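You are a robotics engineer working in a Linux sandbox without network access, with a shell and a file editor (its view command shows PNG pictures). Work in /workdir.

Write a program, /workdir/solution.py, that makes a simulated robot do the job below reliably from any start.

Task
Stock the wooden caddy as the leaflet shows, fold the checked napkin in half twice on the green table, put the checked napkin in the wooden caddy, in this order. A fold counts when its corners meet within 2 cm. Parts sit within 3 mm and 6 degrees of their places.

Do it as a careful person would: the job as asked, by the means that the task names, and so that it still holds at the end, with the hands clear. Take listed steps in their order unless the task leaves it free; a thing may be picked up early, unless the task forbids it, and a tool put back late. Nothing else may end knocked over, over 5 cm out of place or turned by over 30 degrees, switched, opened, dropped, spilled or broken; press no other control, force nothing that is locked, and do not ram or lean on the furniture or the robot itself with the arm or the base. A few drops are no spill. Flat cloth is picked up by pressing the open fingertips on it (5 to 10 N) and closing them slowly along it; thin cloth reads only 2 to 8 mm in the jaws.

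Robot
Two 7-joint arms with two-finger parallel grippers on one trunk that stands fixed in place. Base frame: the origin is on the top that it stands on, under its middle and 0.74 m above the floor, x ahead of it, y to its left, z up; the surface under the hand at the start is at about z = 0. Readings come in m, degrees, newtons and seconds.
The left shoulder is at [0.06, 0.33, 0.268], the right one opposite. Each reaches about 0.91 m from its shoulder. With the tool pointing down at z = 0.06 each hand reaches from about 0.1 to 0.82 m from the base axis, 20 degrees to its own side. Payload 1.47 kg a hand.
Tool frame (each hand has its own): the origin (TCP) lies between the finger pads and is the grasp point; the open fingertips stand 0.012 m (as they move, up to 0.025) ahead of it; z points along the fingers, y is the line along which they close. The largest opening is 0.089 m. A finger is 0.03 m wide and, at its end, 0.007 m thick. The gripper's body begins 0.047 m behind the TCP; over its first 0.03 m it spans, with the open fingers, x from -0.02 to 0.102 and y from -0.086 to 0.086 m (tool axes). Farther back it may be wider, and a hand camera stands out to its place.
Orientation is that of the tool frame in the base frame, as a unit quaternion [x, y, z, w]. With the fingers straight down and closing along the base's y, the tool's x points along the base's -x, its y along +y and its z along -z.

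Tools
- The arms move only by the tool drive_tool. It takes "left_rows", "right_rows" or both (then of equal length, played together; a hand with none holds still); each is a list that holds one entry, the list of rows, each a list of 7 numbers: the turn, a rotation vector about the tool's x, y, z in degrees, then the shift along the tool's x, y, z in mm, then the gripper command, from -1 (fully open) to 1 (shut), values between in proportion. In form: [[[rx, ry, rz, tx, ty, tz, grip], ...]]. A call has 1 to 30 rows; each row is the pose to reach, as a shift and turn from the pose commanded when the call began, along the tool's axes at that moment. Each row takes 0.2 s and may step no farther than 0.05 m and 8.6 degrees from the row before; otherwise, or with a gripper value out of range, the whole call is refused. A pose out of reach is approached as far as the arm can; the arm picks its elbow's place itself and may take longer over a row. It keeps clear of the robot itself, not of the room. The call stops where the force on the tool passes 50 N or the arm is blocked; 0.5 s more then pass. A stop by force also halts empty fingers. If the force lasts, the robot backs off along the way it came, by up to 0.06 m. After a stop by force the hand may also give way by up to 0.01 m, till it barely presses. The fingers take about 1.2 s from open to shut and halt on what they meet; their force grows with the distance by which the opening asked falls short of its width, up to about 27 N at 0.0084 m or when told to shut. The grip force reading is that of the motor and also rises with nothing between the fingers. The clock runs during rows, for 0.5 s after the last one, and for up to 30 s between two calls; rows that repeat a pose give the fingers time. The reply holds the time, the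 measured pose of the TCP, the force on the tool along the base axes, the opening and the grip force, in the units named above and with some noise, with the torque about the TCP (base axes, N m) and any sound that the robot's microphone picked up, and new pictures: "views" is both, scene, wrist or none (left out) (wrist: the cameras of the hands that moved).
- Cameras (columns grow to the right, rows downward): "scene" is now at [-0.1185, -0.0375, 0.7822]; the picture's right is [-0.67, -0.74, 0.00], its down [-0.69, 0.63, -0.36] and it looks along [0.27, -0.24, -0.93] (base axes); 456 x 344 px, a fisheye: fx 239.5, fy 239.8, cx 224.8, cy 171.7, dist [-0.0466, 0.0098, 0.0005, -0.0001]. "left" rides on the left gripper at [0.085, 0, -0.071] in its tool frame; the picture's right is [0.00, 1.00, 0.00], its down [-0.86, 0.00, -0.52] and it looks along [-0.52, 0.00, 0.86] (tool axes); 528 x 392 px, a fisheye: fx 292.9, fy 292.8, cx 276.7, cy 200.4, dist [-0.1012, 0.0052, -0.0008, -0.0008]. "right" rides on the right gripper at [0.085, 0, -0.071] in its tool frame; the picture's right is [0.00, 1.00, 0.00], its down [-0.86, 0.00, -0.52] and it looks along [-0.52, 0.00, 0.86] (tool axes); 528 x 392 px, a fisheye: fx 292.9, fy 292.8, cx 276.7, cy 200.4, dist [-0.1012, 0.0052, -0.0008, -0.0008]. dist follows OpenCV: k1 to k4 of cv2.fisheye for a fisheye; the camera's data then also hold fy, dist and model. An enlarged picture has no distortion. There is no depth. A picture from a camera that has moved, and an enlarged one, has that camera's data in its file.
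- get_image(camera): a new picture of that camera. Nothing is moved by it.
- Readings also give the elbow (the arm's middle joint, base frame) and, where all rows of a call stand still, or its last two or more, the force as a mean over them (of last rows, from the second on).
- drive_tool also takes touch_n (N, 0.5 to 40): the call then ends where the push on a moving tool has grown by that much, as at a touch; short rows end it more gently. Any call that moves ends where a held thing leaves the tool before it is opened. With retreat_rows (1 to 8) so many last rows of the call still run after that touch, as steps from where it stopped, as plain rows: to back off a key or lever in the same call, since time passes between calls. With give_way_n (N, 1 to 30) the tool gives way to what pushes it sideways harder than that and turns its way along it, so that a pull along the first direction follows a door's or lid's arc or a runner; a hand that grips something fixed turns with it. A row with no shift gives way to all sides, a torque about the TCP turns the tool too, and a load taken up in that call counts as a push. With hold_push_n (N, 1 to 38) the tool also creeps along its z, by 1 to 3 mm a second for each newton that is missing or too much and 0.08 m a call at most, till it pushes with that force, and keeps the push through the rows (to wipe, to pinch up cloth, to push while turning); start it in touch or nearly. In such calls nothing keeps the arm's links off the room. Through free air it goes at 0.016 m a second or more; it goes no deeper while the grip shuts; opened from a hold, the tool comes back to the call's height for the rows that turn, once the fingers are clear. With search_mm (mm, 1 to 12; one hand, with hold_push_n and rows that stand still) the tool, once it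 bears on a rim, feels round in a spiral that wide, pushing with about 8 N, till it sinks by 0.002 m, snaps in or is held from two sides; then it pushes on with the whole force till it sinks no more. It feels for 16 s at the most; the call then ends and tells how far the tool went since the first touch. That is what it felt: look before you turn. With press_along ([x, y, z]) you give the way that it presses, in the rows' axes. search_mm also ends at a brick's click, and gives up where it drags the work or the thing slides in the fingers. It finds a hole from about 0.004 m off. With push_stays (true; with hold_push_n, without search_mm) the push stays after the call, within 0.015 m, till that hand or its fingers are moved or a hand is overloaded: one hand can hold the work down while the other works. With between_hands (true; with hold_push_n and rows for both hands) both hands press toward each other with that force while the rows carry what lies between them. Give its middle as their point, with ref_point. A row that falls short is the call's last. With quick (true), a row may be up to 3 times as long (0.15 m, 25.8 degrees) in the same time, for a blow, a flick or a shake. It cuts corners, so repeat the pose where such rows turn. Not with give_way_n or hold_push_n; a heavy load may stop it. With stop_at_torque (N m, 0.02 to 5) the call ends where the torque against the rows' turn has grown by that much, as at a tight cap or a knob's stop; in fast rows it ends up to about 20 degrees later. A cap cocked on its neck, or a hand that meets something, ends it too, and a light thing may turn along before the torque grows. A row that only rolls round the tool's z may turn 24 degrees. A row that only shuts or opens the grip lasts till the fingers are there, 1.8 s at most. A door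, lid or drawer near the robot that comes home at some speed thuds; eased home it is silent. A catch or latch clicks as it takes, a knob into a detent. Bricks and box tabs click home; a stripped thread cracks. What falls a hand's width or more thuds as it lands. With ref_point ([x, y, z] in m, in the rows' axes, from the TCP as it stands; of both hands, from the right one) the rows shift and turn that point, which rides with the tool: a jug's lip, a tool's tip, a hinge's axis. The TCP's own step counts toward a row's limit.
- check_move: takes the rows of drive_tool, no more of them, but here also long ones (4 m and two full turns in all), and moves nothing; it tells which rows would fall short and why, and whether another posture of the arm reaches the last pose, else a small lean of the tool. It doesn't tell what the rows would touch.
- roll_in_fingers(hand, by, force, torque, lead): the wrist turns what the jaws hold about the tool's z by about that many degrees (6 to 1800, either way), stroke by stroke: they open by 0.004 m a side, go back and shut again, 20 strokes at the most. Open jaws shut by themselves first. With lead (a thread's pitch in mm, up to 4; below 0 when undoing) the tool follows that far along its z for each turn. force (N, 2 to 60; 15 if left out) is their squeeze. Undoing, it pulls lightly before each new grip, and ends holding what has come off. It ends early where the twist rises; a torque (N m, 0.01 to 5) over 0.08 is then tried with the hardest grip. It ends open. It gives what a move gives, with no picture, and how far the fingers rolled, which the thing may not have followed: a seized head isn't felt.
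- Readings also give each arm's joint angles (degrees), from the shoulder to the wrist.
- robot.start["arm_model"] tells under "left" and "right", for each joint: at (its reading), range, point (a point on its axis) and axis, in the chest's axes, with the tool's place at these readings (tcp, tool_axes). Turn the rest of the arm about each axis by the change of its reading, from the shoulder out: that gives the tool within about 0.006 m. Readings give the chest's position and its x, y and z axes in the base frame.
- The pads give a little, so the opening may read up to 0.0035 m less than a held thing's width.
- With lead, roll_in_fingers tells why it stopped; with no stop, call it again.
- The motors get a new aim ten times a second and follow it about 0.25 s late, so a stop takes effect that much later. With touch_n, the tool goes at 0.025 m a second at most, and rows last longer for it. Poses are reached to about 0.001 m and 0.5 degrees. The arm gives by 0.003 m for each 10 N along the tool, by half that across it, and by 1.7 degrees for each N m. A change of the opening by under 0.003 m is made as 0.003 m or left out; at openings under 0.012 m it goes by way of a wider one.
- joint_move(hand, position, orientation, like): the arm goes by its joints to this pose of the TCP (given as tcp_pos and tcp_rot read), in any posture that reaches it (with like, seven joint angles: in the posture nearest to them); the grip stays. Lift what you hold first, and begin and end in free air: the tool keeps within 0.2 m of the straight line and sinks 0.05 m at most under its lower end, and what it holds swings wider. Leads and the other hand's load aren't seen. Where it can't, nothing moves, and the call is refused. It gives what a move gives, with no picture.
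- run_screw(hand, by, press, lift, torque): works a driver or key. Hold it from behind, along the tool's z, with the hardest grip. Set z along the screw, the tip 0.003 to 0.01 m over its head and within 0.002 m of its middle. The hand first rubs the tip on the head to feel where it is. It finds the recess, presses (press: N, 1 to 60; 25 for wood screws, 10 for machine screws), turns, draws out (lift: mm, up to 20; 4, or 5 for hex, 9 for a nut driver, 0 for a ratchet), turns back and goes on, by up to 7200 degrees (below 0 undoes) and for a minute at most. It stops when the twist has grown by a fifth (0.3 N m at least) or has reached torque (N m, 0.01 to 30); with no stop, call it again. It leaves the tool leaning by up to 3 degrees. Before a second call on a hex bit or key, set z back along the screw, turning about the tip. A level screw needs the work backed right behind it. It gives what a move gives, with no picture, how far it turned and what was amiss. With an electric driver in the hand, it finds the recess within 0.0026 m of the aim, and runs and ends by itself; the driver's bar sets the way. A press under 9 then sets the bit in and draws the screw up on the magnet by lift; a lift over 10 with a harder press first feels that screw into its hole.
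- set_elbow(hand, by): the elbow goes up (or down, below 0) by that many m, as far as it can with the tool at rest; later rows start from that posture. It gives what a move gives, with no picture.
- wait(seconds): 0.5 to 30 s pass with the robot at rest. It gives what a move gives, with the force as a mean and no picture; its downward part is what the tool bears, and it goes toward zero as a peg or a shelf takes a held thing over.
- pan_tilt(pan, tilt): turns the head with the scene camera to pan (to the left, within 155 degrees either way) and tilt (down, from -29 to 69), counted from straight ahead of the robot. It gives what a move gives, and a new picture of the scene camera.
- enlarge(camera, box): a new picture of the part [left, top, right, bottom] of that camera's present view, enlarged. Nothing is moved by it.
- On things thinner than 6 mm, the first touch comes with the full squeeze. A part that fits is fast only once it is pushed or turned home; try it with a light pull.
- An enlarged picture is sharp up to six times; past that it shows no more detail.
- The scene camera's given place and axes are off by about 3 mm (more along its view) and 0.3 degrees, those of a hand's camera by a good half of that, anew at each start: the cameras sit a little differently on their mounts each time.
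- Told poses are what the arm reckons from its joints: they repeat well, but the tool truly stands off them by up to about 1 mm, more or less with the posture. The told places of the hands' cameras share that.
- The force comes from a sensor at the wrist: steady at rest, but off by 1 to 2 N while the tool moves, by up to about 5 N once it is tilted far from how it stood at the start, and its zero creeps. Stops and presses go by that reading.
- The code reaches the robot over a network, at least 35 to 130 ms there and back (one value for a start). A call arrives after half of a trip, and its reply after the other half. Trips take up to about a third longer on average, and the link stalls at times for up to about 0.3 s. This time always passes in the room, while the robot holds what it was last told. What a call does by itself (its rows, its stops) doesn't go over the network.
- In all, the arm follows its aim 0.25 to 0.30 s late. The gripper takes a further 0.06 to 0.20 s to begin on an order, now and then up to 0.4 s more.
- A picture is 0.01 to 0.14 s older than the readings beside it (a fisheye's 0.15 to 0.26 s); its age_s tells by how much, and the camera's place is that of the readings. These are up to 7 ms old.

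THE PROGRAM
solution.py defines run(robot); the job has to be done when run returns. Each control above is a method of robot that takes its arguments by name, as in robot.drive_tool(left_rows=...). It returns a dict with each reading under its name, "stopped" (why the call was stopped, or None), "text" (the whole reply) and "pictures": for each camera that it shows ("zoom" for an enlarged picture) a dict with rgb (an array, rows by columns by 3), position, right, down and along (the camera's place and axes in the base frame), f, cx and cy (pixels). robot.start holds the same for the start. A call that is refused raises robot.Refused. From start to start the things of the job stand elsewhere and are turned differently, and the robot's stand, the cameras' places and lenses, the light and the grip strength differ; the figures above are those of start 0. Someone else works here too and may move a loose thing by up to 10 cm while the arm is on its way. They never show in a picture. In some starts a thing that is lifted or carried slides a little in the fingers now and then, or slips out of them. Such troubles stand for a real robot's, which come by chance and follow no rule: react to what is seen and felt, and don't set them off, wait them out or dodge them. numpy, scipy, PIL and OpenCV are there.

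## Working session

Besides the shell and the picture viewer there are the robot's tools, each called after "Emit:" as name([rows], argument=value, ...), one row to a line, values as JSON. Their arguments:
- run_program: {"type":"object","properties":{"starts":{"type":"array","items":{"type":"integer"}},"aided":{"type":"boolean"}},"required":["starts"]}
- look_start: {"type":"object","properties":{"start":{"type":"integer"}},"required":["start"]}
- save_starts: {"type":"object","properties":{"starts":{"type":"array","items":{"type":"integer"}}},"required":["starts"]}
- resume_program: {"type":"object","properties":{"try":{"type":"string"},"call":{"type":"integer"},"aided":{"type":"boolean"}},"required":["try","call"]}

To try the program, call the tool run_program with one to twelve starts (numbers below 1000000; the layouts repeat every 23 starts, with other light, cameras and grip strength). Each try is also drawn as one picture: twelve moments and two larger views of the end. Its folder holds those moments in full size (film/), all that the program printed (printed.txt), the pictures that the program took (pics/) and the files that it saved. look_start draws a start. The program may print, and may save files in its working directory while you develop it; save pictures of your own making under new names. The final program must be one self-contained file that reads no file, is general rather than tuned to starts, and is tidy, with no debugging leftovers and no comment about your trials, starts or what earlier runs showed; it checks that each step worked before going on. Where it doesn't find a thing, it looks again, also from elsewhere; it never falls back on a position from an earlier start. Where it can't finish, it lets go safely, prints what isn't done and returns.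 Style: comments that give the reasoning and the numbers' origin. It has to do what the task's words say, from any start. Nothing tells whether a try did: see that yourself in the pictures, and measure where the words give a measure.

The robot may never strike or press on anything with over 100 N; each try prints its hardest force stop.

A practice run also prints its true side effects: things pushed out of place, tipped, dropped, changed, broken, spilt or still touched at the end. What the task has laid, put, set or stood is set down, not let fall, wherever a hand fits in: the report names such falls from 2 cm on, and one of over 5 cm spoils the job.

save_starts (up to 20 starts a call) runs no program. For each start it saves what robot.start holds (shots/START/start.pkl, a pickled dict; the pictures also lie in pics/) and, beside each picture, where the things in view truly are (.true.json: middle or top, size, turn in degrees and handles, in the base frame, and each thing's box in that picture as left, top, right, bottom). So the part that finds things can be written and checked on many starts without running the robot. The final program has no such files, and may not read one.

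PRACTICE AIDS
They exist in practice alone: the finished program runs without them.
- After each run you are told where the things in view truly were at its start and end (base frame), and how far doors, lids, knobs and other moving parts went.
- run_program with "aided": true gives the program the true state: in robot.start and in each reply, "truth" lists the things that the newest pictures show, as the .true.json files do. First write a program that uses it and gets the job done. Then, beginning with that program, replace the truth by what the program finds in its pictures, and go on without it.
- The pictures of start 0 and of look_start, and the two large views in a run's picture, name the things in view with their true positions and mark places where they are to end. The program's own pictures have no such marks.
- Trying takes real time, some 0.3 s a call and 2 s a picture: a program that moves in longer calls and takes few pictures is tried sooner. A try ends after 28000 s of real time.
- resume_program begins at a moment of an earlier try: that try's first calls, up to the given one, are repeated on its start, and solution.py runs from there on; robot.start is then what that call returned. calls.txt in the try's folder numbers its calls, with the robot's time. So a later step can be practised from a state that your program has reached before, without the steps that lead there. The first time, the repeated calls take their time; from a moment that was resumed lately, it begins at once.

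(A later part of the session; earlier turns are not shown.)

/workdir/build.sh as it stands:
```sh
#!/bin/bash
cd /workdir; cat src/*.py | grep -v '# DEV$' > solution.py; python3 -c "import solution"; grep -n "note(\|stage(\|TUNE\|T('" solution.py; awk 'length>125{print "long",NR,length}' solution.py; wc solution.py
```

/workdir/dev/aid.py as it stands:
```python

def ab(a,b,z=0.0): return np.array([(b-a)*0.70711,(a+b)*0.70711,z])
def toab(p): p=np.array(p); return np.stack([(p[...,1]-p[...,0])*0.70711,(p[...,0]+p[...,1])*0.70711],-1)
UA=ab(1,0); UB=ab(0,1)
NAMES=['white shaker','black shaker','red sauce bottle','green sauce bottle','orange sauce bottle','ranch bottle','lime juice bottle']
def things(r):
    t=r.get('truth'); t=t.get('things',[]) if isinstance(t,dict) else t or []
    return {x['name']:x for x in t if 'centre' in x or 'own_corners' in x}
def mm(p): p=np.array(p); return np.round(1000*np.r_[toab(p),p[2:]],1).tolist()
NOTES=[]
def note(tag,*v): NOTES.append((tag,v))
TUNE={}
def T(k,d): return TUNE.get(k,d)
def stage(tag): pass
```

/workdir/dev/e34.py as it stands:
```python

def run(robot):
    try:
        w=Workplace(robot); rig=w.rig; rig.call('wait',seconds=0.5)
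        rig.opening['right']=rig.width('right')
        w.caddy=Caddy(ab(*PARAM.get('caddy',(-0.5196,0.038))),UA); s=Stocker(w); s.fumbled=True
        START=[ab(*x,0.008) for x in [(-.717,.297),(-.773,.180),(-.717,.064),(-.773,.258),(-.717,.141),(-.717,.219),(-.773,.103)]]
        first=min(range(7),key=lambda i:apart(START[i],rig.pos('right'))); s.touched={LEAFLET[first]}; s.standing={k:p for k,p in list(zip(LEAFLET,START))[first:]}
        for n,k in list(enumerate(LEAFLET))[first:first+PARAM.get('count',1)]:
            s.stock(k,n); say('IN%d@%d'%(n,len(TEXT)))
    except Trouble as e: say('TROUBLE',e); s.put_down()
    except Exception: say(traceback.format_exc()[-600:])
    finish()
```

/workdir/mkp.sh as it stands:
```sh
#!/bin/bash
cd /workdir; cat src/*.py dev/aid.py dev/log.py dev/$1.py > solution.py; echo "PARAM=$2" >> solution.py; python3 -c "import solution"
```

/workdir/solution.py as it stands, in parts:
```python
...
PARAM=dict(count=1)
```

Emit:
resume_program(try="150_start248", call=136)

```text
start 248: the program ran to its end; ended at 421 s after 139 calls; force stops 0; side effects: none; picture: runs/152_start248/film.png
truly, at the start (base frame, m): white shaker middle [0.717, -0.297, 0.048], turned 135.0 degrees; black shaker middle [0.674, -0.419, 0.048], turned 135.0 degrees; red sauce bottle middle [0.552, -0.462, 0.055], turned 135.0 degrees; green sauce bottle middle [0.729, -0.364, 0.055], turned 135.0 degrees; orange sauce bottle middle [0.607, -0.407, 0.055], turned 135.0 degrees; ranch bottle middle [0.662, -0.352, 0.055], turned 135.0 degrees; lime juice bottle middle [0.619, -0.474, 0.055], turned 135.0 degrees; checked napkin middle [0.194, 0.027, 0.014], its own corners [[0.247, 0.031, 0.001], [0.231, -0.055, 0.004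], [0.12, -0.092, 0.001], [0.168, 0.155, 0.001]], 35% lying open; green table top [0.214, -0.26, 0.0], turned 135.0 degrees; wooden caddy top [0.508, -0.227, 0.006], turned 135.0 degrees; table caddy leaflet middle [0.284, -0.571, 0.133], turned 121.0 degrees; wooden caddy middle [0.486, -0.249, 0.015], turned 135.0 degrees
truly, at the end (base frame, m): white shaker middle [0.476, -0.424, 0.048], turned 135.0 degrees; black shaker middle [0.449, -0.395, 0.048], turned 133.0 degrees; red sauce bottle middle [0.42, -0.366, 0.055], turned 134.0 degrees; green sauce bottle middle [0.393, -0.339, 0.055], turned 133.0 degrees; orange sauce bottle middle [0.363, -0.31, 0.055], turned 134.0 degrees; ranch bottle middle [0.335, -0.281, 0.055], turned 135.0 degrees; lime juice bottle middle [0.308, -0.253, 0.055], turned 33.0 degrees; checked napkin middle [0.194, 0.027, 0.014], its own corners [[0.247, 0.031, 0.001], [0.231, -0.055, 0.004], [0.12, -0.092, 0.001], [0.168, 0.155, 0.001]], 35% lying open; green table top [0.214, -0.26, 0.0], turned 135.0 degrees; wooden caddy top [0.507, -0.226, 0.006], turned 135.0 degrees; wooden caddy middle [0.485, -0.247, 0.015], turned 135.0 degrees; table caddy leaflet middle [0.284, -0.571, 0.133], turned 121.0 degrees; bottle board middle [0.654, -0.399, 0.004], turned 135.0 degrees; soup bowl middle [0.368, 0.679, 0.194], turned -135.0 degrees
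Rlime0.00 
 L lime 0.96 -925,76 -136  
 L lime 0.99 -926,77 -136  
 L lime 0.98 -914,77 -138  
 L lime 0.99 -888,78 -138  
 L lime 0.99 -888,78 -138  
 L lime 0.98 -866,79 -138  
 L lime 0.99 -868,79 -140  
 L lime 0.98 -851,81 -140  
 L lime 1.00 -832,83 -140  
 L lime 0.96 -460,247 -136  IN6@139 elb-338@131 real 463
```

```bash
cd /workdir && sed -i "s/first=min(range(7),key=lambda i:apart(START\[i\],rig.pos('right')));/first=PARAM['first'];/" dev/e34.py && ./mkp.sh e34 "dict(first=5,count=1)"; grep -c "first=PARAM" solution.py
```

```text
1
```

Emit:
resume_program(try="150_start244", call=118)

```text
start 244: the program ran to its end; ended at 407 s after 134 calls; force stops 0; side effects: none; picture: runs/153_start244/film.png
truly, at the start (base frame, m): white shaker middle [0.717, -0.297, 0.048], turned 135.0 degrees; black shaker middle [0.674, -0.419, 0.048], turned 135.0 degrees; red sauce bottle middle [0.552, -0.462, 0.055], turned 135.0 degrees; green sauce bottle middle [0.729, -0.364, 0.055], turned 135.0 degrees; orange sauce bottle middle [0.607, -0.407, 0.055], turned 135.0 degrees; ranch bottle middle [0.662, -0.352, 0.055], turned 135.0 degrees; lime juice bottle middle [0.619, -0.474, 0.055], turned 135.0 degrees; checked napkin middle [0.194, 0.027, 0.014], its own corners [[0.247, 0.031, 0.001], [0.231, -0.055, 0.004], [0.12, -0.092, 0.001], [0.168, 0.155, 0.001]], 35% lying open; green table top [0.214, -0.26, 0.0], turned 135.0 degrees; wooden caddy top [0.508, -0.227, 0.006], turned 135.0 degrees; table caddy leaflet middle [0.286, -0.662, 0.133], turned 147.0 degrees; wooden caddy middle [0.486, -0.249, 0.015], turned 135.0 degrees; bottle board middle [0.654, -0.399, 0.004], turned 135.0 degrees
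truly, at the end (base frame, m): white shaker middle [0.479, -0.427, 0.048], turned 135.0 degrees; black shaker middle [0.45, -0.399, 0.048], turned 130.0 degrees; red sauce bottle middle [0.423, -0.37, 0.055], turned 134.0 degrees; green sauce bottle middle [0.395, -0.342, 0.055], turned 134.0 degrees; orange sauce bottle middle [0.367, -0.313, 0.055], turned 132.0 degrees; ranch bottle middle [0.338, -0.285, 0.055], turned -37.0 degrees; lime juice bottle middle [0.619, -0.474, 0.055], turned 135.0 degrees; checked napkin middle [0.194, 0.027, 0.014], its own corners [[0.247, 0.031, 0.001], [0.231, -0.055, 0.004], [0.12, -0.092, 0.001], [0.168, 0.155, 0.001]], 35% lying open; green table top [0.214, -0.26, 0.0], turned 135.0 degrees; wooden caddy top [0.509, -0.229, 0.006], turned 135.0 degrees; wooden caddy middle [0.487, -0.251, 0.015], turned 135.0 degrees; soup bowl middle [0.368, 0.679, 0.194], turned -135.0 degrees; bottle board middle [0.654, -0.399, 0.004], turned 135.0 degrees
Rranc0.07 
 L ranc 0.97 -679,171 -136  
 L ranc 0.95 -679,171 -138  
 L ranc 0.89 -680,170 -136  
 L ranc 0.99 -431,249 -136  STOP stopped in row 5 (right hand): the held thing left the tool; the comma 
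 L ranc 0.98 -410,218 -178  
 L ranc 0.95 -410,219 -178  STOP stopped in row 5 (right hand): the held thing left the tool; the comma 
 L ranc 0.93 -412,222 180  
 L ranc 0.99 -431,249 -136  IN5@134 elb-333@116 real 330
```

```bash
cd /workdir && ./build.sh; awk 'length>120' solution.py
```

```text
 1702 11066 91758 solution.py
```

Emit:
run_program(starts=[251,252,253,254,255,256,257,258,259,260])

```text
start 251: the program ran to its end; ended at 416 s after 270 calls; force stops 0; side effects: none; picture: runs/154_start251/film.png
truly, at the start (base frame, m): white shaker middle [0.717, -0.297, 0.048], turned 135.0 degrees; black shaker middle [0.674, -0.419, 0.048], turned 135.0 degrees; red sauce bottle middle [0.552, -0.462, 0.055], turned 135.0 degrees; green sauce bottle middle [0.729, -0.364, 0.055], turned 135.0 degrees; orange sauce bottle middle [0.607, -0.407, 0.055], turned 135.0 degrees; ranch bottle middle [0.662, -0.352, 0.055], turned 135.0 degrees; lime juice bottle middle [0.619, -0.474, 0.055], turned 135.0 degrees; checked napkin middle [0.194, 0.027, 0.014], its own corners [[0.247, 0.031, 0.001], [0.231, -0.055, 0.004], [0.12, -0.092, 0.001], [0.168, 0.155, 0.001]], 35% lying open; green table top [0.214, -0.26, 0.0], turned 135.0 degrees; wooden caddy top [0.508, -0.227, 0.006], turned 135.0 degrees; wooden caddy middle [0.486, -0.249, 0.015], turned 135.0 degrees; table caddy leaflet middle [0.334, -0.637, 0.133], turned 153.0 degrees
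truly, at the end (base frame, m): white shaker middle [0.48, -0.426, 0.048], turned 134.0 degrees; black shaker middle [0.451, -0.397, 0.048], turned 131.0 degrees; red sauce bottle middle [0.423, -0.368, 0.055], turned 134.0 degrees; green sauce bottle middle [0.395, -0.34, 0.055], turned 126.0 degrees; orange sauce bottle middle [0.367, -0.312, 0.055], turned 135.0 degrees; ranch bottle middle [0.339, -0.285, 0.055], turned 132.0 degrees; lime juice bottle middle [0.31, -0.256, 0.055], turned 135.0 degrees; checked napkin middle [0.497, -0.226, 0.01], its own corners [[0.388, -0.22, 0.008], [0.389, -0.215, 0.007], [0.383, -0.221, 0.007], [0.387, -0.222, 0.008]], 25% lying open; green table top [0.214, -0.26, 0.0], turned 135.0 degrees; wooden caddy top [0.508, -0.227, 0.006], turned 135.0 degrees; wooden caddy middle [0.486, -0.249, 0.015], turned 135.0 degrees; bottle board middle [0.654, -0.399, 0.004], turned 135.0 degrees; soup bowl middle [0.368, 0.679, 0.194], turned -135.0 degrees; table caddy leaflet middle [0.334, -0.637, 0.133], turned 153.0 degrees
Done: the caddy is stocked, and the napkin lies in it, folded twice.

start 252: the program ran to its end; ended at 426 s after 262 calls; force stops 0; side effects: none; picture: runs/154_start252/film.png
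truly, at the start (base frame, m): white shaker middle [0.717, -0.297, 0.048], turned 135.0 degrees; black shaker middle [0.674, -0.419, 0.048], turned 135.0 degrees; red sauce bottle middle [0.552, -0.462, 0.055], turned 135.0 degrees; green sauce bottle middle [0.729, -0.364, 0.055], turned 135.0 degrees; orange sauce bottle middle [0.607, -0.407, 0.055], turned 135.0 degrees; ranch bottle middle [0.662, -0.352, 0.055], turned 135.0 degrees; lime juice bottle middle [0.619, -0.474, 0.055], turned 135.0 degrees; checked napkin middle [0.194, 0.027, 0.014], its own corners [[0.247, 0.031, 0.001], [0.231, -0.055, 0.004], [0.12, -0.092, 0.001], [0.168, 0.155, 0.001]], 35% lying open; green table top [0.214, -0.26, 0.0], turned 135.0 degrees; wooden caddy top [0.508, -0.227, 0.006], turned 135.0 degrees; table caddy leaflet middle [0.241, -0.581, 0.133], turned 146.0 degrees; wooden caddy middle [0.486, -0.249, 0.015], turned 135.0 degrees; bottle board middle [0.654, -0.399, 0.004], turned 135.0 degrees
truly, at the end (base frame, m): white shaker middle [0.478, -0.426, 0.048], turned 135.0 degrees; black shaker middle [0.449, -0.397, 0.048], turned 136.0 degrees; red sauce bottle middle [0.421, -0.369, 0.055], turned 136.0 degrees; green sauce bottle middle [0.393, -0.341, 0.055], turned 135.0 degrees; orange sauce bottle middle [0.364, -0.313, 0.055], turned 135.0 degrees; ranch bottle middle [0.336, -0.285, 0.055], turned 135.0 degrees; lime juice bottle middle [0.307, -0.256, 0.055], turned 136.0 degrees; checked napkin middle [0.494, -0.227, 0.01], its own corners [[0.386, -0.224, 0.008], [0.385, -0.219, 0.007], [0.381, -0.223, 0.007], [0.387, -0.223, 0.009]], 24% lying open; green table top [0.214, -0.26, 0.0], turned 135.0 degrees; wooden caddy top [0.505, -0.227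, 0.006], turned 135.0 degrees; wooden caddy middle [0.484, -0.249, 0.015], turned 135.0 degrees; bottle board middle [0.654, -0.399, 0.004], turned 135.0 degrees; soup bowl middle [0.368, 0.679, 0.194], turned -135.0 degrees; table caddy leaflet middle [0.241, -0.581, 0.133], turned 146.0 degrees
Done: the caddy is stocked, and the napkin lies in it, folded twice.

start 253: the program ran to its end; ended at 438 s after 263 calls; force stops 0; side effects: none; picture: runs/154_start253/film.png
truly, at the start (base frame, m): white shaker middle [0.717, -0.297, 0.048], turned 135.0 degrees; black shaker middle [0.674, -0.419, 0.048], turned 135.0 degrees; red sauce bottle middle [0.552, -0.462, 0.055], turned 135.0 degrees; green sauce bottle middle [0.729, -0.364, 0.055], turned 135.0 degrees; orange sauce bottle middle [0.607, -0.407, 0.055], turned 135.0 degrees; ranch bottle middle [0.662, -0.352, 0.055], turned 135.0 degrees; lime juice bottle middle [0.619, -0.474, 0.055], turned 135.0 degrees; checked napkin middle [0.194, 0.027, 0.014], its own corners [[0.247, 0.031, 0.001], [0.231, -0.055, 0.004], [0.12, -0.092, 0.001], [0.168, 0.155, 0.001]], 35% lying open; green table top [0.214, -0.26, 0.0], turned 135.0 degrees; wooden caddy top [0.508, -0.227, 0.006], turned 135.0 degrees; table caddy leaflet middle [0.249, -0.608, 0.133], turned 127.0 degrees; wooden caddy middle [0.486, -0.249, 0.015], turned 135.0 degrees; bottle board middle [0.654, -0.399, 0.004], turned 135.0 degrees
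truly, at the end (base frame, m): white shaker middle [0.472, -0.428, 0.048], turned 136.0 degrees; black shaker middle [0.443, -0.4, 0.048], turned 138.0 degrees; red sauce bottle middle [0.415, -0.371, 0.055], turned 135.0 degrees; green sauce bottle middle [0.388, -0.343, 0.055], turned 135.0 degrees; orange sauce bottle middle [0.359, -0.314, 0.055], turned 136.0 degrees; ranch bottle middle [0.331, -0.285, 0.055], turned 135.0 degrees; lime juice bottle middle [0.303, -0.258, 0.055], turned 138.0 degrees; checked napkin middle [0.489, -0.227, 0.01], its own corners [[0.38, -0.218, 0.009], [0.379, -0.217, 0.008], [0.374, -0.219, 0.007], [0.379, -0.218, 0.01]], 25% lying open; green table top [0.214, -0.26, 0.0], turned 135.0 degrees; wooden caddy top [0.502, -0.23, 0.006], turned 135.0 degrees; wooden caddy middle [0.48, -0.252, 0.015], turned 135.0 degrees; bottle board middle [0.654, -0.399, 0.004], turned 135.0 degrees; soup bowl middle [0.368, 0.679, 0.194], turned -135.0 degrees
Done: the caddy is stocked, and the napkin lies in it, folded twice.

start 254: the program ran to its end; ended at 457 s after 269 calls; force stops 0; side effects: none; picture: runs/154_start254/film.png
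truly, at the start (base frame, m): white shaker middle [0.717, -0.297, 0.048], turned 135.0 degrees; black shaker middle [0.674, -0.419, 0.048], turned 135.0 degrees; red sauce bottle middle [0.552, -0.462, 0.055], turned 135.0 degrees; green sauce bottle middle [0.729, -0.364, 0.055], turned 135.0 degrees; orange sauce bottle middle [0.607, -0.407, 0.055], turned 135.0 degrees; ranch bottle middle [0.662, -0.352, 0.055], turned 135.0 degrees; lime juice bottle middle [0.619, -0.474, 0.055], turned 135.0 degrees; checked napkin middle [0.194, 0.027, 0.014], its own corners [[0.247, 0.031, 0.001], [0.231, -0.056, 0.004], [0.12, -0.092, 0.001], [0.168, 0.155, 0.001]], 35% lying open; green table top [0.214, -0.26, 0.0], turned 135.0 degrees; wooden caddy top [0.508, -0.227, 0.006], turned 135.0 degrees; table caddy leaflet middle [0.346, -0.633, 0.133], turned 123.0 degrees; wooden caddy middle [0.486, -0.249, 0.015], turned 135.0 degrees; bottle board middle [0.654, -0.4, 0.004], turned 135.0 degrees
truly, at the end (base frame, m): white shaker middle [0.478, -0.425, 0.048], turned 134.0 degrees; black shaker middle [0.45, -0.397, 0.048], turned 133.0 degrees; red sauce bottle middle [0.421, -0.368, 0.055], turned 135.0 degrees; green sauce bottle middle [0.392, -0.341, 0.055], turned 135.0 degrees; orange sauce bottle middle [0.364, -0.312, 0.055], turned 134.0 degrees; ranch bottle middle [0.335, -0.284, 0.055], turned 135.0 degrees; lime juice bottle middle [0.307, -0.257, 0.055], turned 135.0 degrees; checked napkin middle [0.494, -0.228, 0.01], its own corners [[0.384, -0.226, 0.008], [0.386, -0.221, 0.008], [0.38, -0.223, 0.007], [0.385, -0.227, 0.009]], 25% lying open; green table top [0.214, -0.26, 0.0], turned 135.0 degrees; wooden caddy top [0.506, -0.227,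 0.006], turned 135.0 degrees; wooden caddy middle [0.484, -0.249, 0.015], turned 135.0 degrees; bottle board middle [0.654, -0.399, 0.004], turned 135.0 degrees; soup bowl middle [0.368, 0.679, 0.194], turned -135.0 degrees; table caddy leaflet middle [0.346, -0.633, 0.133], turned 123.0 degrees
Done: the caddy is stocked, and the napkin lies in it, folded twice.

start 255: the program ran to its end; ended at 454 s after 269 calls; force stops 0; side effects: none; picture: runs/154_start255/film.png
truly, at the start (base frame, m): white shaker middle [0.717, -0.297, 0.048], turned 135.0 degrees; black shaker middle [0.674, -0.419, 0.048], turned 135.0 degrees; red sauce bottle middle [0.552, -0.462, 0.055], turned 135.0 degrees; green sauce bottle middle [0.729, -0.364, 0.055], turned 135.0 degrees; orange sauce bottle middle [0.607, -0.407, 0.055], turned 135.0 degrees; ranch bottle middle [0.662, -0.352, 0.055], turned 135.0 degrees; lime juice bottle middle [0.619, -0.474, 0.055], turned 135.0 degrees; checked napkin middle [0.194, 0.027, 0.014], its own corners [[0.247, 0.031, 0.001], [0.231, -0.055, 0.004], [0.12, -0.092, 0.001], [0.168, 0.155, 0.001]], 35% lying open; green table top [0.214, -0.26, 0.0], turned 135.0 degrees; wooden caddy top [0.508, -0.227, 0.006], turned 135.0 degrees; table caddy leaflet middle [0.264, -0.628, 0.133], turned 122.0 degrees; wooden caddy middle [0.486, -0.249, 0.015], turned 135.0 degrees; bottle board middle [0.654, -0.399, 0.004], turned 135.0 degrees
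truly, at the end (base frame, m): white shaker middle [0.478, -0.428, 0.048], turned 136.0 degrees; black shaker middle [0.449, -0.398, 0.048], turned 135.0 degrees; red sauce bottle middle [0.421, -0.37, 0.055], turned 136.0 degrees; green sauce bottle middle [0.394, -0.341, 0.055], turned 135.0 degrees; orange sauce bottle middle [0.365, -0.312, 0.055], turned 135.0 degrees; ranch bottle middle [0.338, -0.285, 0.055], turned 135.0 degrees; lime juice bottle middle [0.309, -0.256, 0.055], turned 135.0 degrees; checked napkin middle [0.492, -0.228, 0.01], its own corners [[0.384, -0.224, 0.008], [0.384, -0.219, 0.008], [0.378, -0.221, 0.007], [0.383, -0.224, 0.009]], 25% lying open; green table top [0.214, -0.26, 0.0], turned 135.0 degrees; wooden caddy top [0.507, -0.229, 0.006], turned 135.0 degrees; wooden caddy middle [0.485, -0.251, 0.015], turned 135.0 degrees; bottle board middle [0.654, -0.399, 0.004], turned 135.0 degrees; soup bowl middle [0.368, 0.679, 0.194], turned -135.0 degrees
Done: the caddy is stocked, and the napkin lies in it, folded twice.

start 256: the program ran to its end; ended at 413 s after 258 calls; force stops 0; side effects: none; picture: runs/154_start256/film.png
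truly, at the start (base frame, m): white shaker middle [0.717, -0.297, 0.048], turned 135.0 degrees; black shaker middle [0.674, -0.419, 0.048], turned 135.0 degrees; red sauce bottle middle [0.552, -0.462, 0.055], turned 135.0 degrees; green sauce bottle middle [0.729, -0.364, 0.055], turned 135.0 degrees; orange sauce bottle middle [0.607, -0.407, 0.055], turned 135.0 degrees; ranch bottle middle [0.662, -0.352, 0.055], turned 135.0 degrees; lime juice bottle middle [0.619, -0.474, 0.055], turned 135.0 degrees; checked napkin middle [0.194, 0.027, 0.014], its own corners [[0.247, 0.031, 0.001], [0.231, -0.055, 0.004], [0.12, -0.092, 0.001], [0.168, 0.155, 0.001]], 35% lying open; green table top [0.214, -0.26, 0.0], turned 135.0 degrees; wooden caddy top [0.508, -0.227, 0.006], turned 135.0 degrees; table caddy leaflet middle [0.335, -0.607, 0.133], turned 139.0 degrees; wooden caddy middle [0.486, -0.249, 0.015], turned 135.0 degrees
truly, at the end (base frame, m): white shaker middle [0.479, -0.425, 0.048], turned 135.0 degrees; black shaker middle [0.45, -0.397, 0.048], turned 135.0 degrees; red sauce bottle middle [0.423, -0.369, 0.055], turned 130.0 degrees; green sauce bottle middle [0.394, -0.34, 0.055], turned 135.0 degrees; orange sauce bottle middle [0.366, -0.312, 0.055], turned 132.0 degrees; ranch bottle middle [0.337, -0.283, 0.055], turned 135.0 degrees; lime juice bottle middle [0.31, -0.255, 0.055], turned 131.0 degrees; checked napkin middle [0.497, -0.225, 0.01], its own corners [[0.387, -0.22, 0.008], [0.388, -0.216, 0.008], [0.382, -0.217, 0.007], [0.387, -0.221, 0.009]], 25% lying open; green table top [0.214, -0.26, 0.0], turned 135.0 degrees; wooden caddy top [0.508, -0.227, 0.006], turned 135.0 degrees; wooden caddy middle [0.486, -0.249,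 0.015], turned 135.0 degrees; bottle board middle [0.654, -0.399, 0.004], turned 135.0 degrees; table caddy leaflet middle [0.335, -0.607, 0.133], turned 139.0 degrees; soup bowl middle [0.368, 0.679, 0.194], turned -135.0 degrees
Done: the caddy is stocked, and the napkin lies in it, folded twice.

start 257: the program ran to its end; ended at 439 s after 277 calls; force stops 0; side effects: none; picture: runs/154_start257/film.png
truly, at the start (base frame, m): white shaker middle [0.717, -0.297, 0.048], turned 135.0 degrees; black shaker middle [0.674, -0.419, 0.048], turned 135.0 degrees; red sauce bottle middle [0.552, -0.462, 0.055], turned 135.0 degrees; green sauce bottle middle [0.729, -0.364, 0.055], turned 135.0 degrees; orange sauce bottle middle [0.607, -0.407, 0.055], turned 135.0 degrees; ranch bottle middle [0.662, -0.352, 0.055], turned 135.0 degrees; lime juice bottle middle [0.619, -0.474, 0.055], turned 135.0 degrees; checked napkin middle [0.194, 0.027, 0.014], its own corners [[0.247, 0.031, 0.001], [0.231, -0.055, 0.004], [0.12, -0.092, 0.001], [0.168, 0.155, 0.001]], 35% lying open; green table top [0.214, -0.26, 0.0], turned 135.0 degrees; wooden caddy top [0.508, -0.227, 0.006], turned 135.0 degrees; wooden caddy middle [0.486, -0.249, 0.015], turned 135.0 degrees; table caddy leaflet middle [0.186, -0.633, 0.133], turned 132.0 degrees; bottle board middle [0.654, -0.399, 0.004], turned 135.0 degrees
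truly, at the end (base frame, m): white shaker middle [0.478, -0.426, 0.048], turned 135.0 degrees; black shaker middle [0.449, -0.398, 0.048], turned 135.0 degrees; red sauce bottle middle [0.42, -0.369, 0.055], turned 130.0 degrees; green sauce bottle middle [0.393, -0.342, 0.055], turned 135.0 degrees; orange sauce bottle middle [0.364, -0.313, 0.055], turned 137.0 degrees; ranch bottle middle [0.335, -0.285, 0.055], turned 134.0 degrees; lime juice bottle middle [0.306, -0.257, 0.055], turned 135.0 degrees; checked napkin middle [0.498, -0.233, 0.014], its own corners [[0.389, -0.227, 0.008], [0.393, -0.222, 0.007], [0.387, -0.235, 0.007], [0.389, -0.227, 0.009]], 22% lying open; green table top [0.214, -0.26, 0.0], turned 135.0 degrees; wooden caddy top [0.505, -0.228, 0.006], turned 135.0 degrees; wooden caddy middle [0.483, -0.25, 0.015], turned 135.0 degrees; bottle board middle [0.654, -0.399, 0.004], turned 135.0 degrees; soup bowl middle [0.368, 0.679, 0.194], turned -135.0 degrees
Done: the caddy is stocked, and the napkin lies in it, folded twice.

start 258: the program ran to its end; ended at 452 s after 272 calls; force stops 0; side effects: none; picture: runs/154_start258/film.png
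truly, at the start (base frame, m): white shaker middle [0.717, -0.297, 0.048], turned 135.0 degrees; black shaker middle [0.674, -0.419, 0.048], turned 135.0 degrees; red sauce bottle middle [0.552, -0.462, 0.055], turned 135.0 degrees; green sauce bottle middle [0.729, -0.364, 0.055], turned 135.0 degrees; orange sauce bottle middle [0.607, -0.407, 0.055], turned 135.0 degrees; ranch bottle middle [0.662, -0.352, 0.055], turned 135.0 degrees; lime juice bottle middle [0.619, -0.474, 0.055], turned 135.0 degrees; checked napkin middle [0.194, 0.027, 0.014], its own corners [[0.247, 0.031, 0.001], [0.231, -0.055, 0.004], [0.12, -0.092, 0.001], [0.168, 0.155, 0.001]], 35% lying open; green table top [0.214, -0.26, 0.0], turned 135.0 degrees; wooden caddy top [0.508, -0.227, 0.006], turned 135.0 degrees; table caddy leaflet middle [0.249, -0.62, 0.133], turned 119.0 degrees; wooden caddy middle [0.486, -0.249, 0.015], turned 135.0 degrees; bottle board middle [0.654, -0.399, 0.004], turned 135.0 degrees
truly, at the end (base frame, m): white shaker middle [0.476, -0.426, 0.048], turned 135.0 degrees; black shaker middle [0.447, -0.398, 0.048], turned 135.0 degrees; red sauce bottle middle [0.419, -0.37, 0.055], turned 134.0 degrees; green sauce bottle middle [0.391, -0.342, 0.055], turned 137.0 degrees; orange sauce bottle middle [0.363, -0.313, 0.055], turned 134.0 degrees; ranch bottle middle [0.334, -0.284, 0.055], turned 135.0 degrees; lime juice bottle middle [0.307, -0.256, 0.055], turned 135.0 degrees; checked napkin middle [0.5, -0.232, 0.013], its own corners [[0.393, -0.219, 0.008], [0.394, -0.216, 0.007], [0.389, -0.224, 0.007], [0.393, -0.22, 0.009]], 22% lying open; green table top [0.214, -0.26, 0.0], turned 135.0 degrees; wooden caddy top [0.505, -0.228,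 0.006], turned 135.0 degrees; wooden caddy middle [0.483, -0.25, 0.015], turned 135.0 degrees; bottle board middle [0.654, -0.399, 0.004], turned 135.0 degrees; soup bowl middle [0.368, 0.679, 0.194], turned -135.0 degrees
Done: the caddy is stocked, and the napkin lies in it, folded twice.

start 259: the program ran to its end; ended at 403 s after 261 calls; force stops 0; side effects: none; picture: runs/154_start259/film.png
truly, at the start (base frame, m): white shaker middle [0.717, -0.297, 0.048], turned 135.0 degrees; black shaker middle [0.674, -0.419, 0.048], turned 135.0 degrees; red sauce bottle middle [0.552, -0.462, 0.055], turned 135.0 degrees; green sauce bottle middle [0.729, -0.364, 0.055], turned 135.0 degrees; orange sauce bottle middle [0.607, -0.407, 0.055], turned 135.0 degrees; ranch bottle middle [0.662, -0.352, 0.055], turned 135.0 degrees; lime juice bottle middle [0.619, -0.474, 0.055], turned 135.0 degrees; checked napkin middle [0.194, 0.027, 0.014], its own corners [[0.247, 0.031, 0.001], [0.231, -0.055, 0.004], [0.12, -0.092, 0.001], [0.168, 0.155, 0.001]], 35% lying open; green table top [0.214, -0.26, 0.0], turned 135.0 degrees; wooden caddy top [0.508, -0.227, 0.006], turned 135.0 degrees; table caddy leaflet middle [0.313, -0.635, 0.133], turned 128.0 degrees; wooden caddy middle [0.486, -0.249, 0.015], turned 135.0 degrees; bottle board middle [0.654, -0.399, 0.004], turned 135.0 degrees
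truly, at the end (base frame, m): white shaker middle [0.48, -0.425, 0.048], turned 136.0 degrees; black shaker middle [0.451, -0.397, 0.048], turned 135.0 degrees; red sauce bottle middle [0.422, -0.368, 0.055], turned 135.0 degrees; green sauce bottle middle [0.395, -0.341, 0.055], turned 135.0 degrees; orange sauce bottle middle [0.367, -0.312, 0.055], turned 135.0 degrees; ranch bottle middle [0.338, -0.284, 0.055], turned 134.0 degrees; lime juice bottle middle [0.31, -0.256, 0.055], turned 135.0 degrees; checked napkin middle [0.498, -0.226, 0.011], its own corners [[0.389, -0.226, 0.008], [0.39, -0.219, 0.007], [0.385, -0.226, 0.007], [0.388, -0.227, 0.009]], 24% lying open; green table top [0.214, -0.26, 0.0], turned 135.0 degrees; wooden caddy top [0.508, -0.227, 0.006], turned 135.0 degrees; wooden caddy middle [0.486, -0.249, 0.015], turned 135.0 degrees; bottle board middle [0.654, -0.399, 0.004], turned 135.0 degrees; soup bowl middle [0.368, 0.679, 0.194], turned -135.0 degrees
Done: the caddy is stocked, and the napkin lies in it, folded twice.

start 260: the program ran to its end; ended at 422 s after 256 calls; force stops 0; side effects: none; picture: runs/154_start260/film.png
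truly, at the start (base frame, m): white shaker middle [0.717, -0.297, 0.048], turned 135.0 degrees; black shaker middle [0.674, -0.419, 0.048], turned 135.0 degrees; red sauce bottle middle [0.552, -0.462, 0.055], turned 135.0 degrees; green sauce bottle middle [0.729, -0.364, 0.055], turned 135.0 degrees; orange sauce bottle middle [0.607, -0.407, 0.055], turned 135.0 degrees; ranch bottle middle [0.662, -0.352, 0.055], turned 135.0 degrees; lime juice bottle middle [0.619, -0.474, 0.055], turned 135.0 degrees; checked napkin middle [0.194, 0.027, 0.014], its own corners [[0.247, 0.031, 0.001], [0.231, -0.055, 0.004], [0.12, -0.092, 0.001], [0.168, 0.155, 0.001]], 35% lying open; green table top [0.214, -0.26, 0.0], turned 135.0 degrees; wooden caddy top [0.508, -0.227, 0.006], turned 135.0 degrees; table caddy leaflet middle [0.298, -0.668, 0.133], turned 149.0 degrees
truly, at the end (base frame, m): white shaker middle [0.479, -0.427, 0.048], turned 135.0 degrees; black shaker middle [0.45, -0.398, 0.048], turned 135.0 degrees; red sauce bottle middle [0.423, -0.37, 0.055], turned 135.0 degrees; green sauce bottle middle [0.394, -0.342, 0.055], turned 134.0 degrees; orange sauce bottle middle [0.366, -0.313, 0.055], turned 135.0 degrees; ranch bottle middle [0.338, -0.285, 0.055], turned 135.0 degrees; lime juice bottle middle [0.31, -0.257, 0.055], turned 136.0 degrees; checked napkin middle [0.494, -0.226, 0.01], its own corners [[0.384, -0.223, 0.008], [0.385, -0.219, 0.007], [0.38, -0.224, 0.007], [0.384, -0.221, 0.008]], 24% lying open; green table top [0.214, -0.26, 0.0], turned 135.0 degrees; wooden caddy top [0.508, -0.228, 0.006], turned 135.0 degrees; wooden caddy middle [0.486, -0.25, 0.015], turned 135.0 degrees; bottle board middle [0.654, -0.399, 0.004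], turned 135.0 degrees; soup bowl middle [0.368, 0.679, 0.194], turned -135.0 degrees
Done: the caddy is stocked, and the napkin lies in it, folded twice.
```

```bash
cd /workdir; cmp solution.py runs/154_start251/solution.py && echo same; grep -n "DEV\|truth\|pickle\|note(" solution.py; for s in 251 252 253 254 255 256 257 258 259 260; do echo -n "$s: "; python3 - <<E
L=[l.split() for l in open('runs/154_start$s/calls.txt') if l[0].isdigit()]
t=''.join({'drive_tool':'d','get_image':'I','joint_move':'J','pan_tilt':'P','wait':'w','set_elbow':'e'}.get(l[3],'?') for l in L)
k=t.find('JJP',10); print('stocking calls',k,'picks',t[:k].count('IdId')-1,'joint moves',t[:k].count('J'),'head looks after',t[k:].count('P'),'total',len(t))
E
done
```

```text
same
251: stocking calls 152 picks 7 joint moves 4 head looks after 2 total 270
252: stocking calls 143 picks 6 joint moves 4 head looks after 2 total 262
253: stocking calls 145 picks 6 joint moves 4 head looks after 2 total 263
254: stocking calls 146 picks 6 joint moves 4 head looks after 2 total 269
255: stocking calls 144 picks 6 joint moves 4 head looks after 2 total 269
256: stocking calls 144 picks 6 joint moves 4 head looks after 2 total 258
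257: stocking calls 153 picks 7 joint moves 4 head looks after 2 total 277
258: stocking calls 143 picks 6 joint moves 4 head looks after 2 total 272
259: stocking calls 143 picks 6 joint moves 4 head looks after 2 total 261
260: stocking calls 144 picks 6 joint moves 4 head looks after 2 total 256
```

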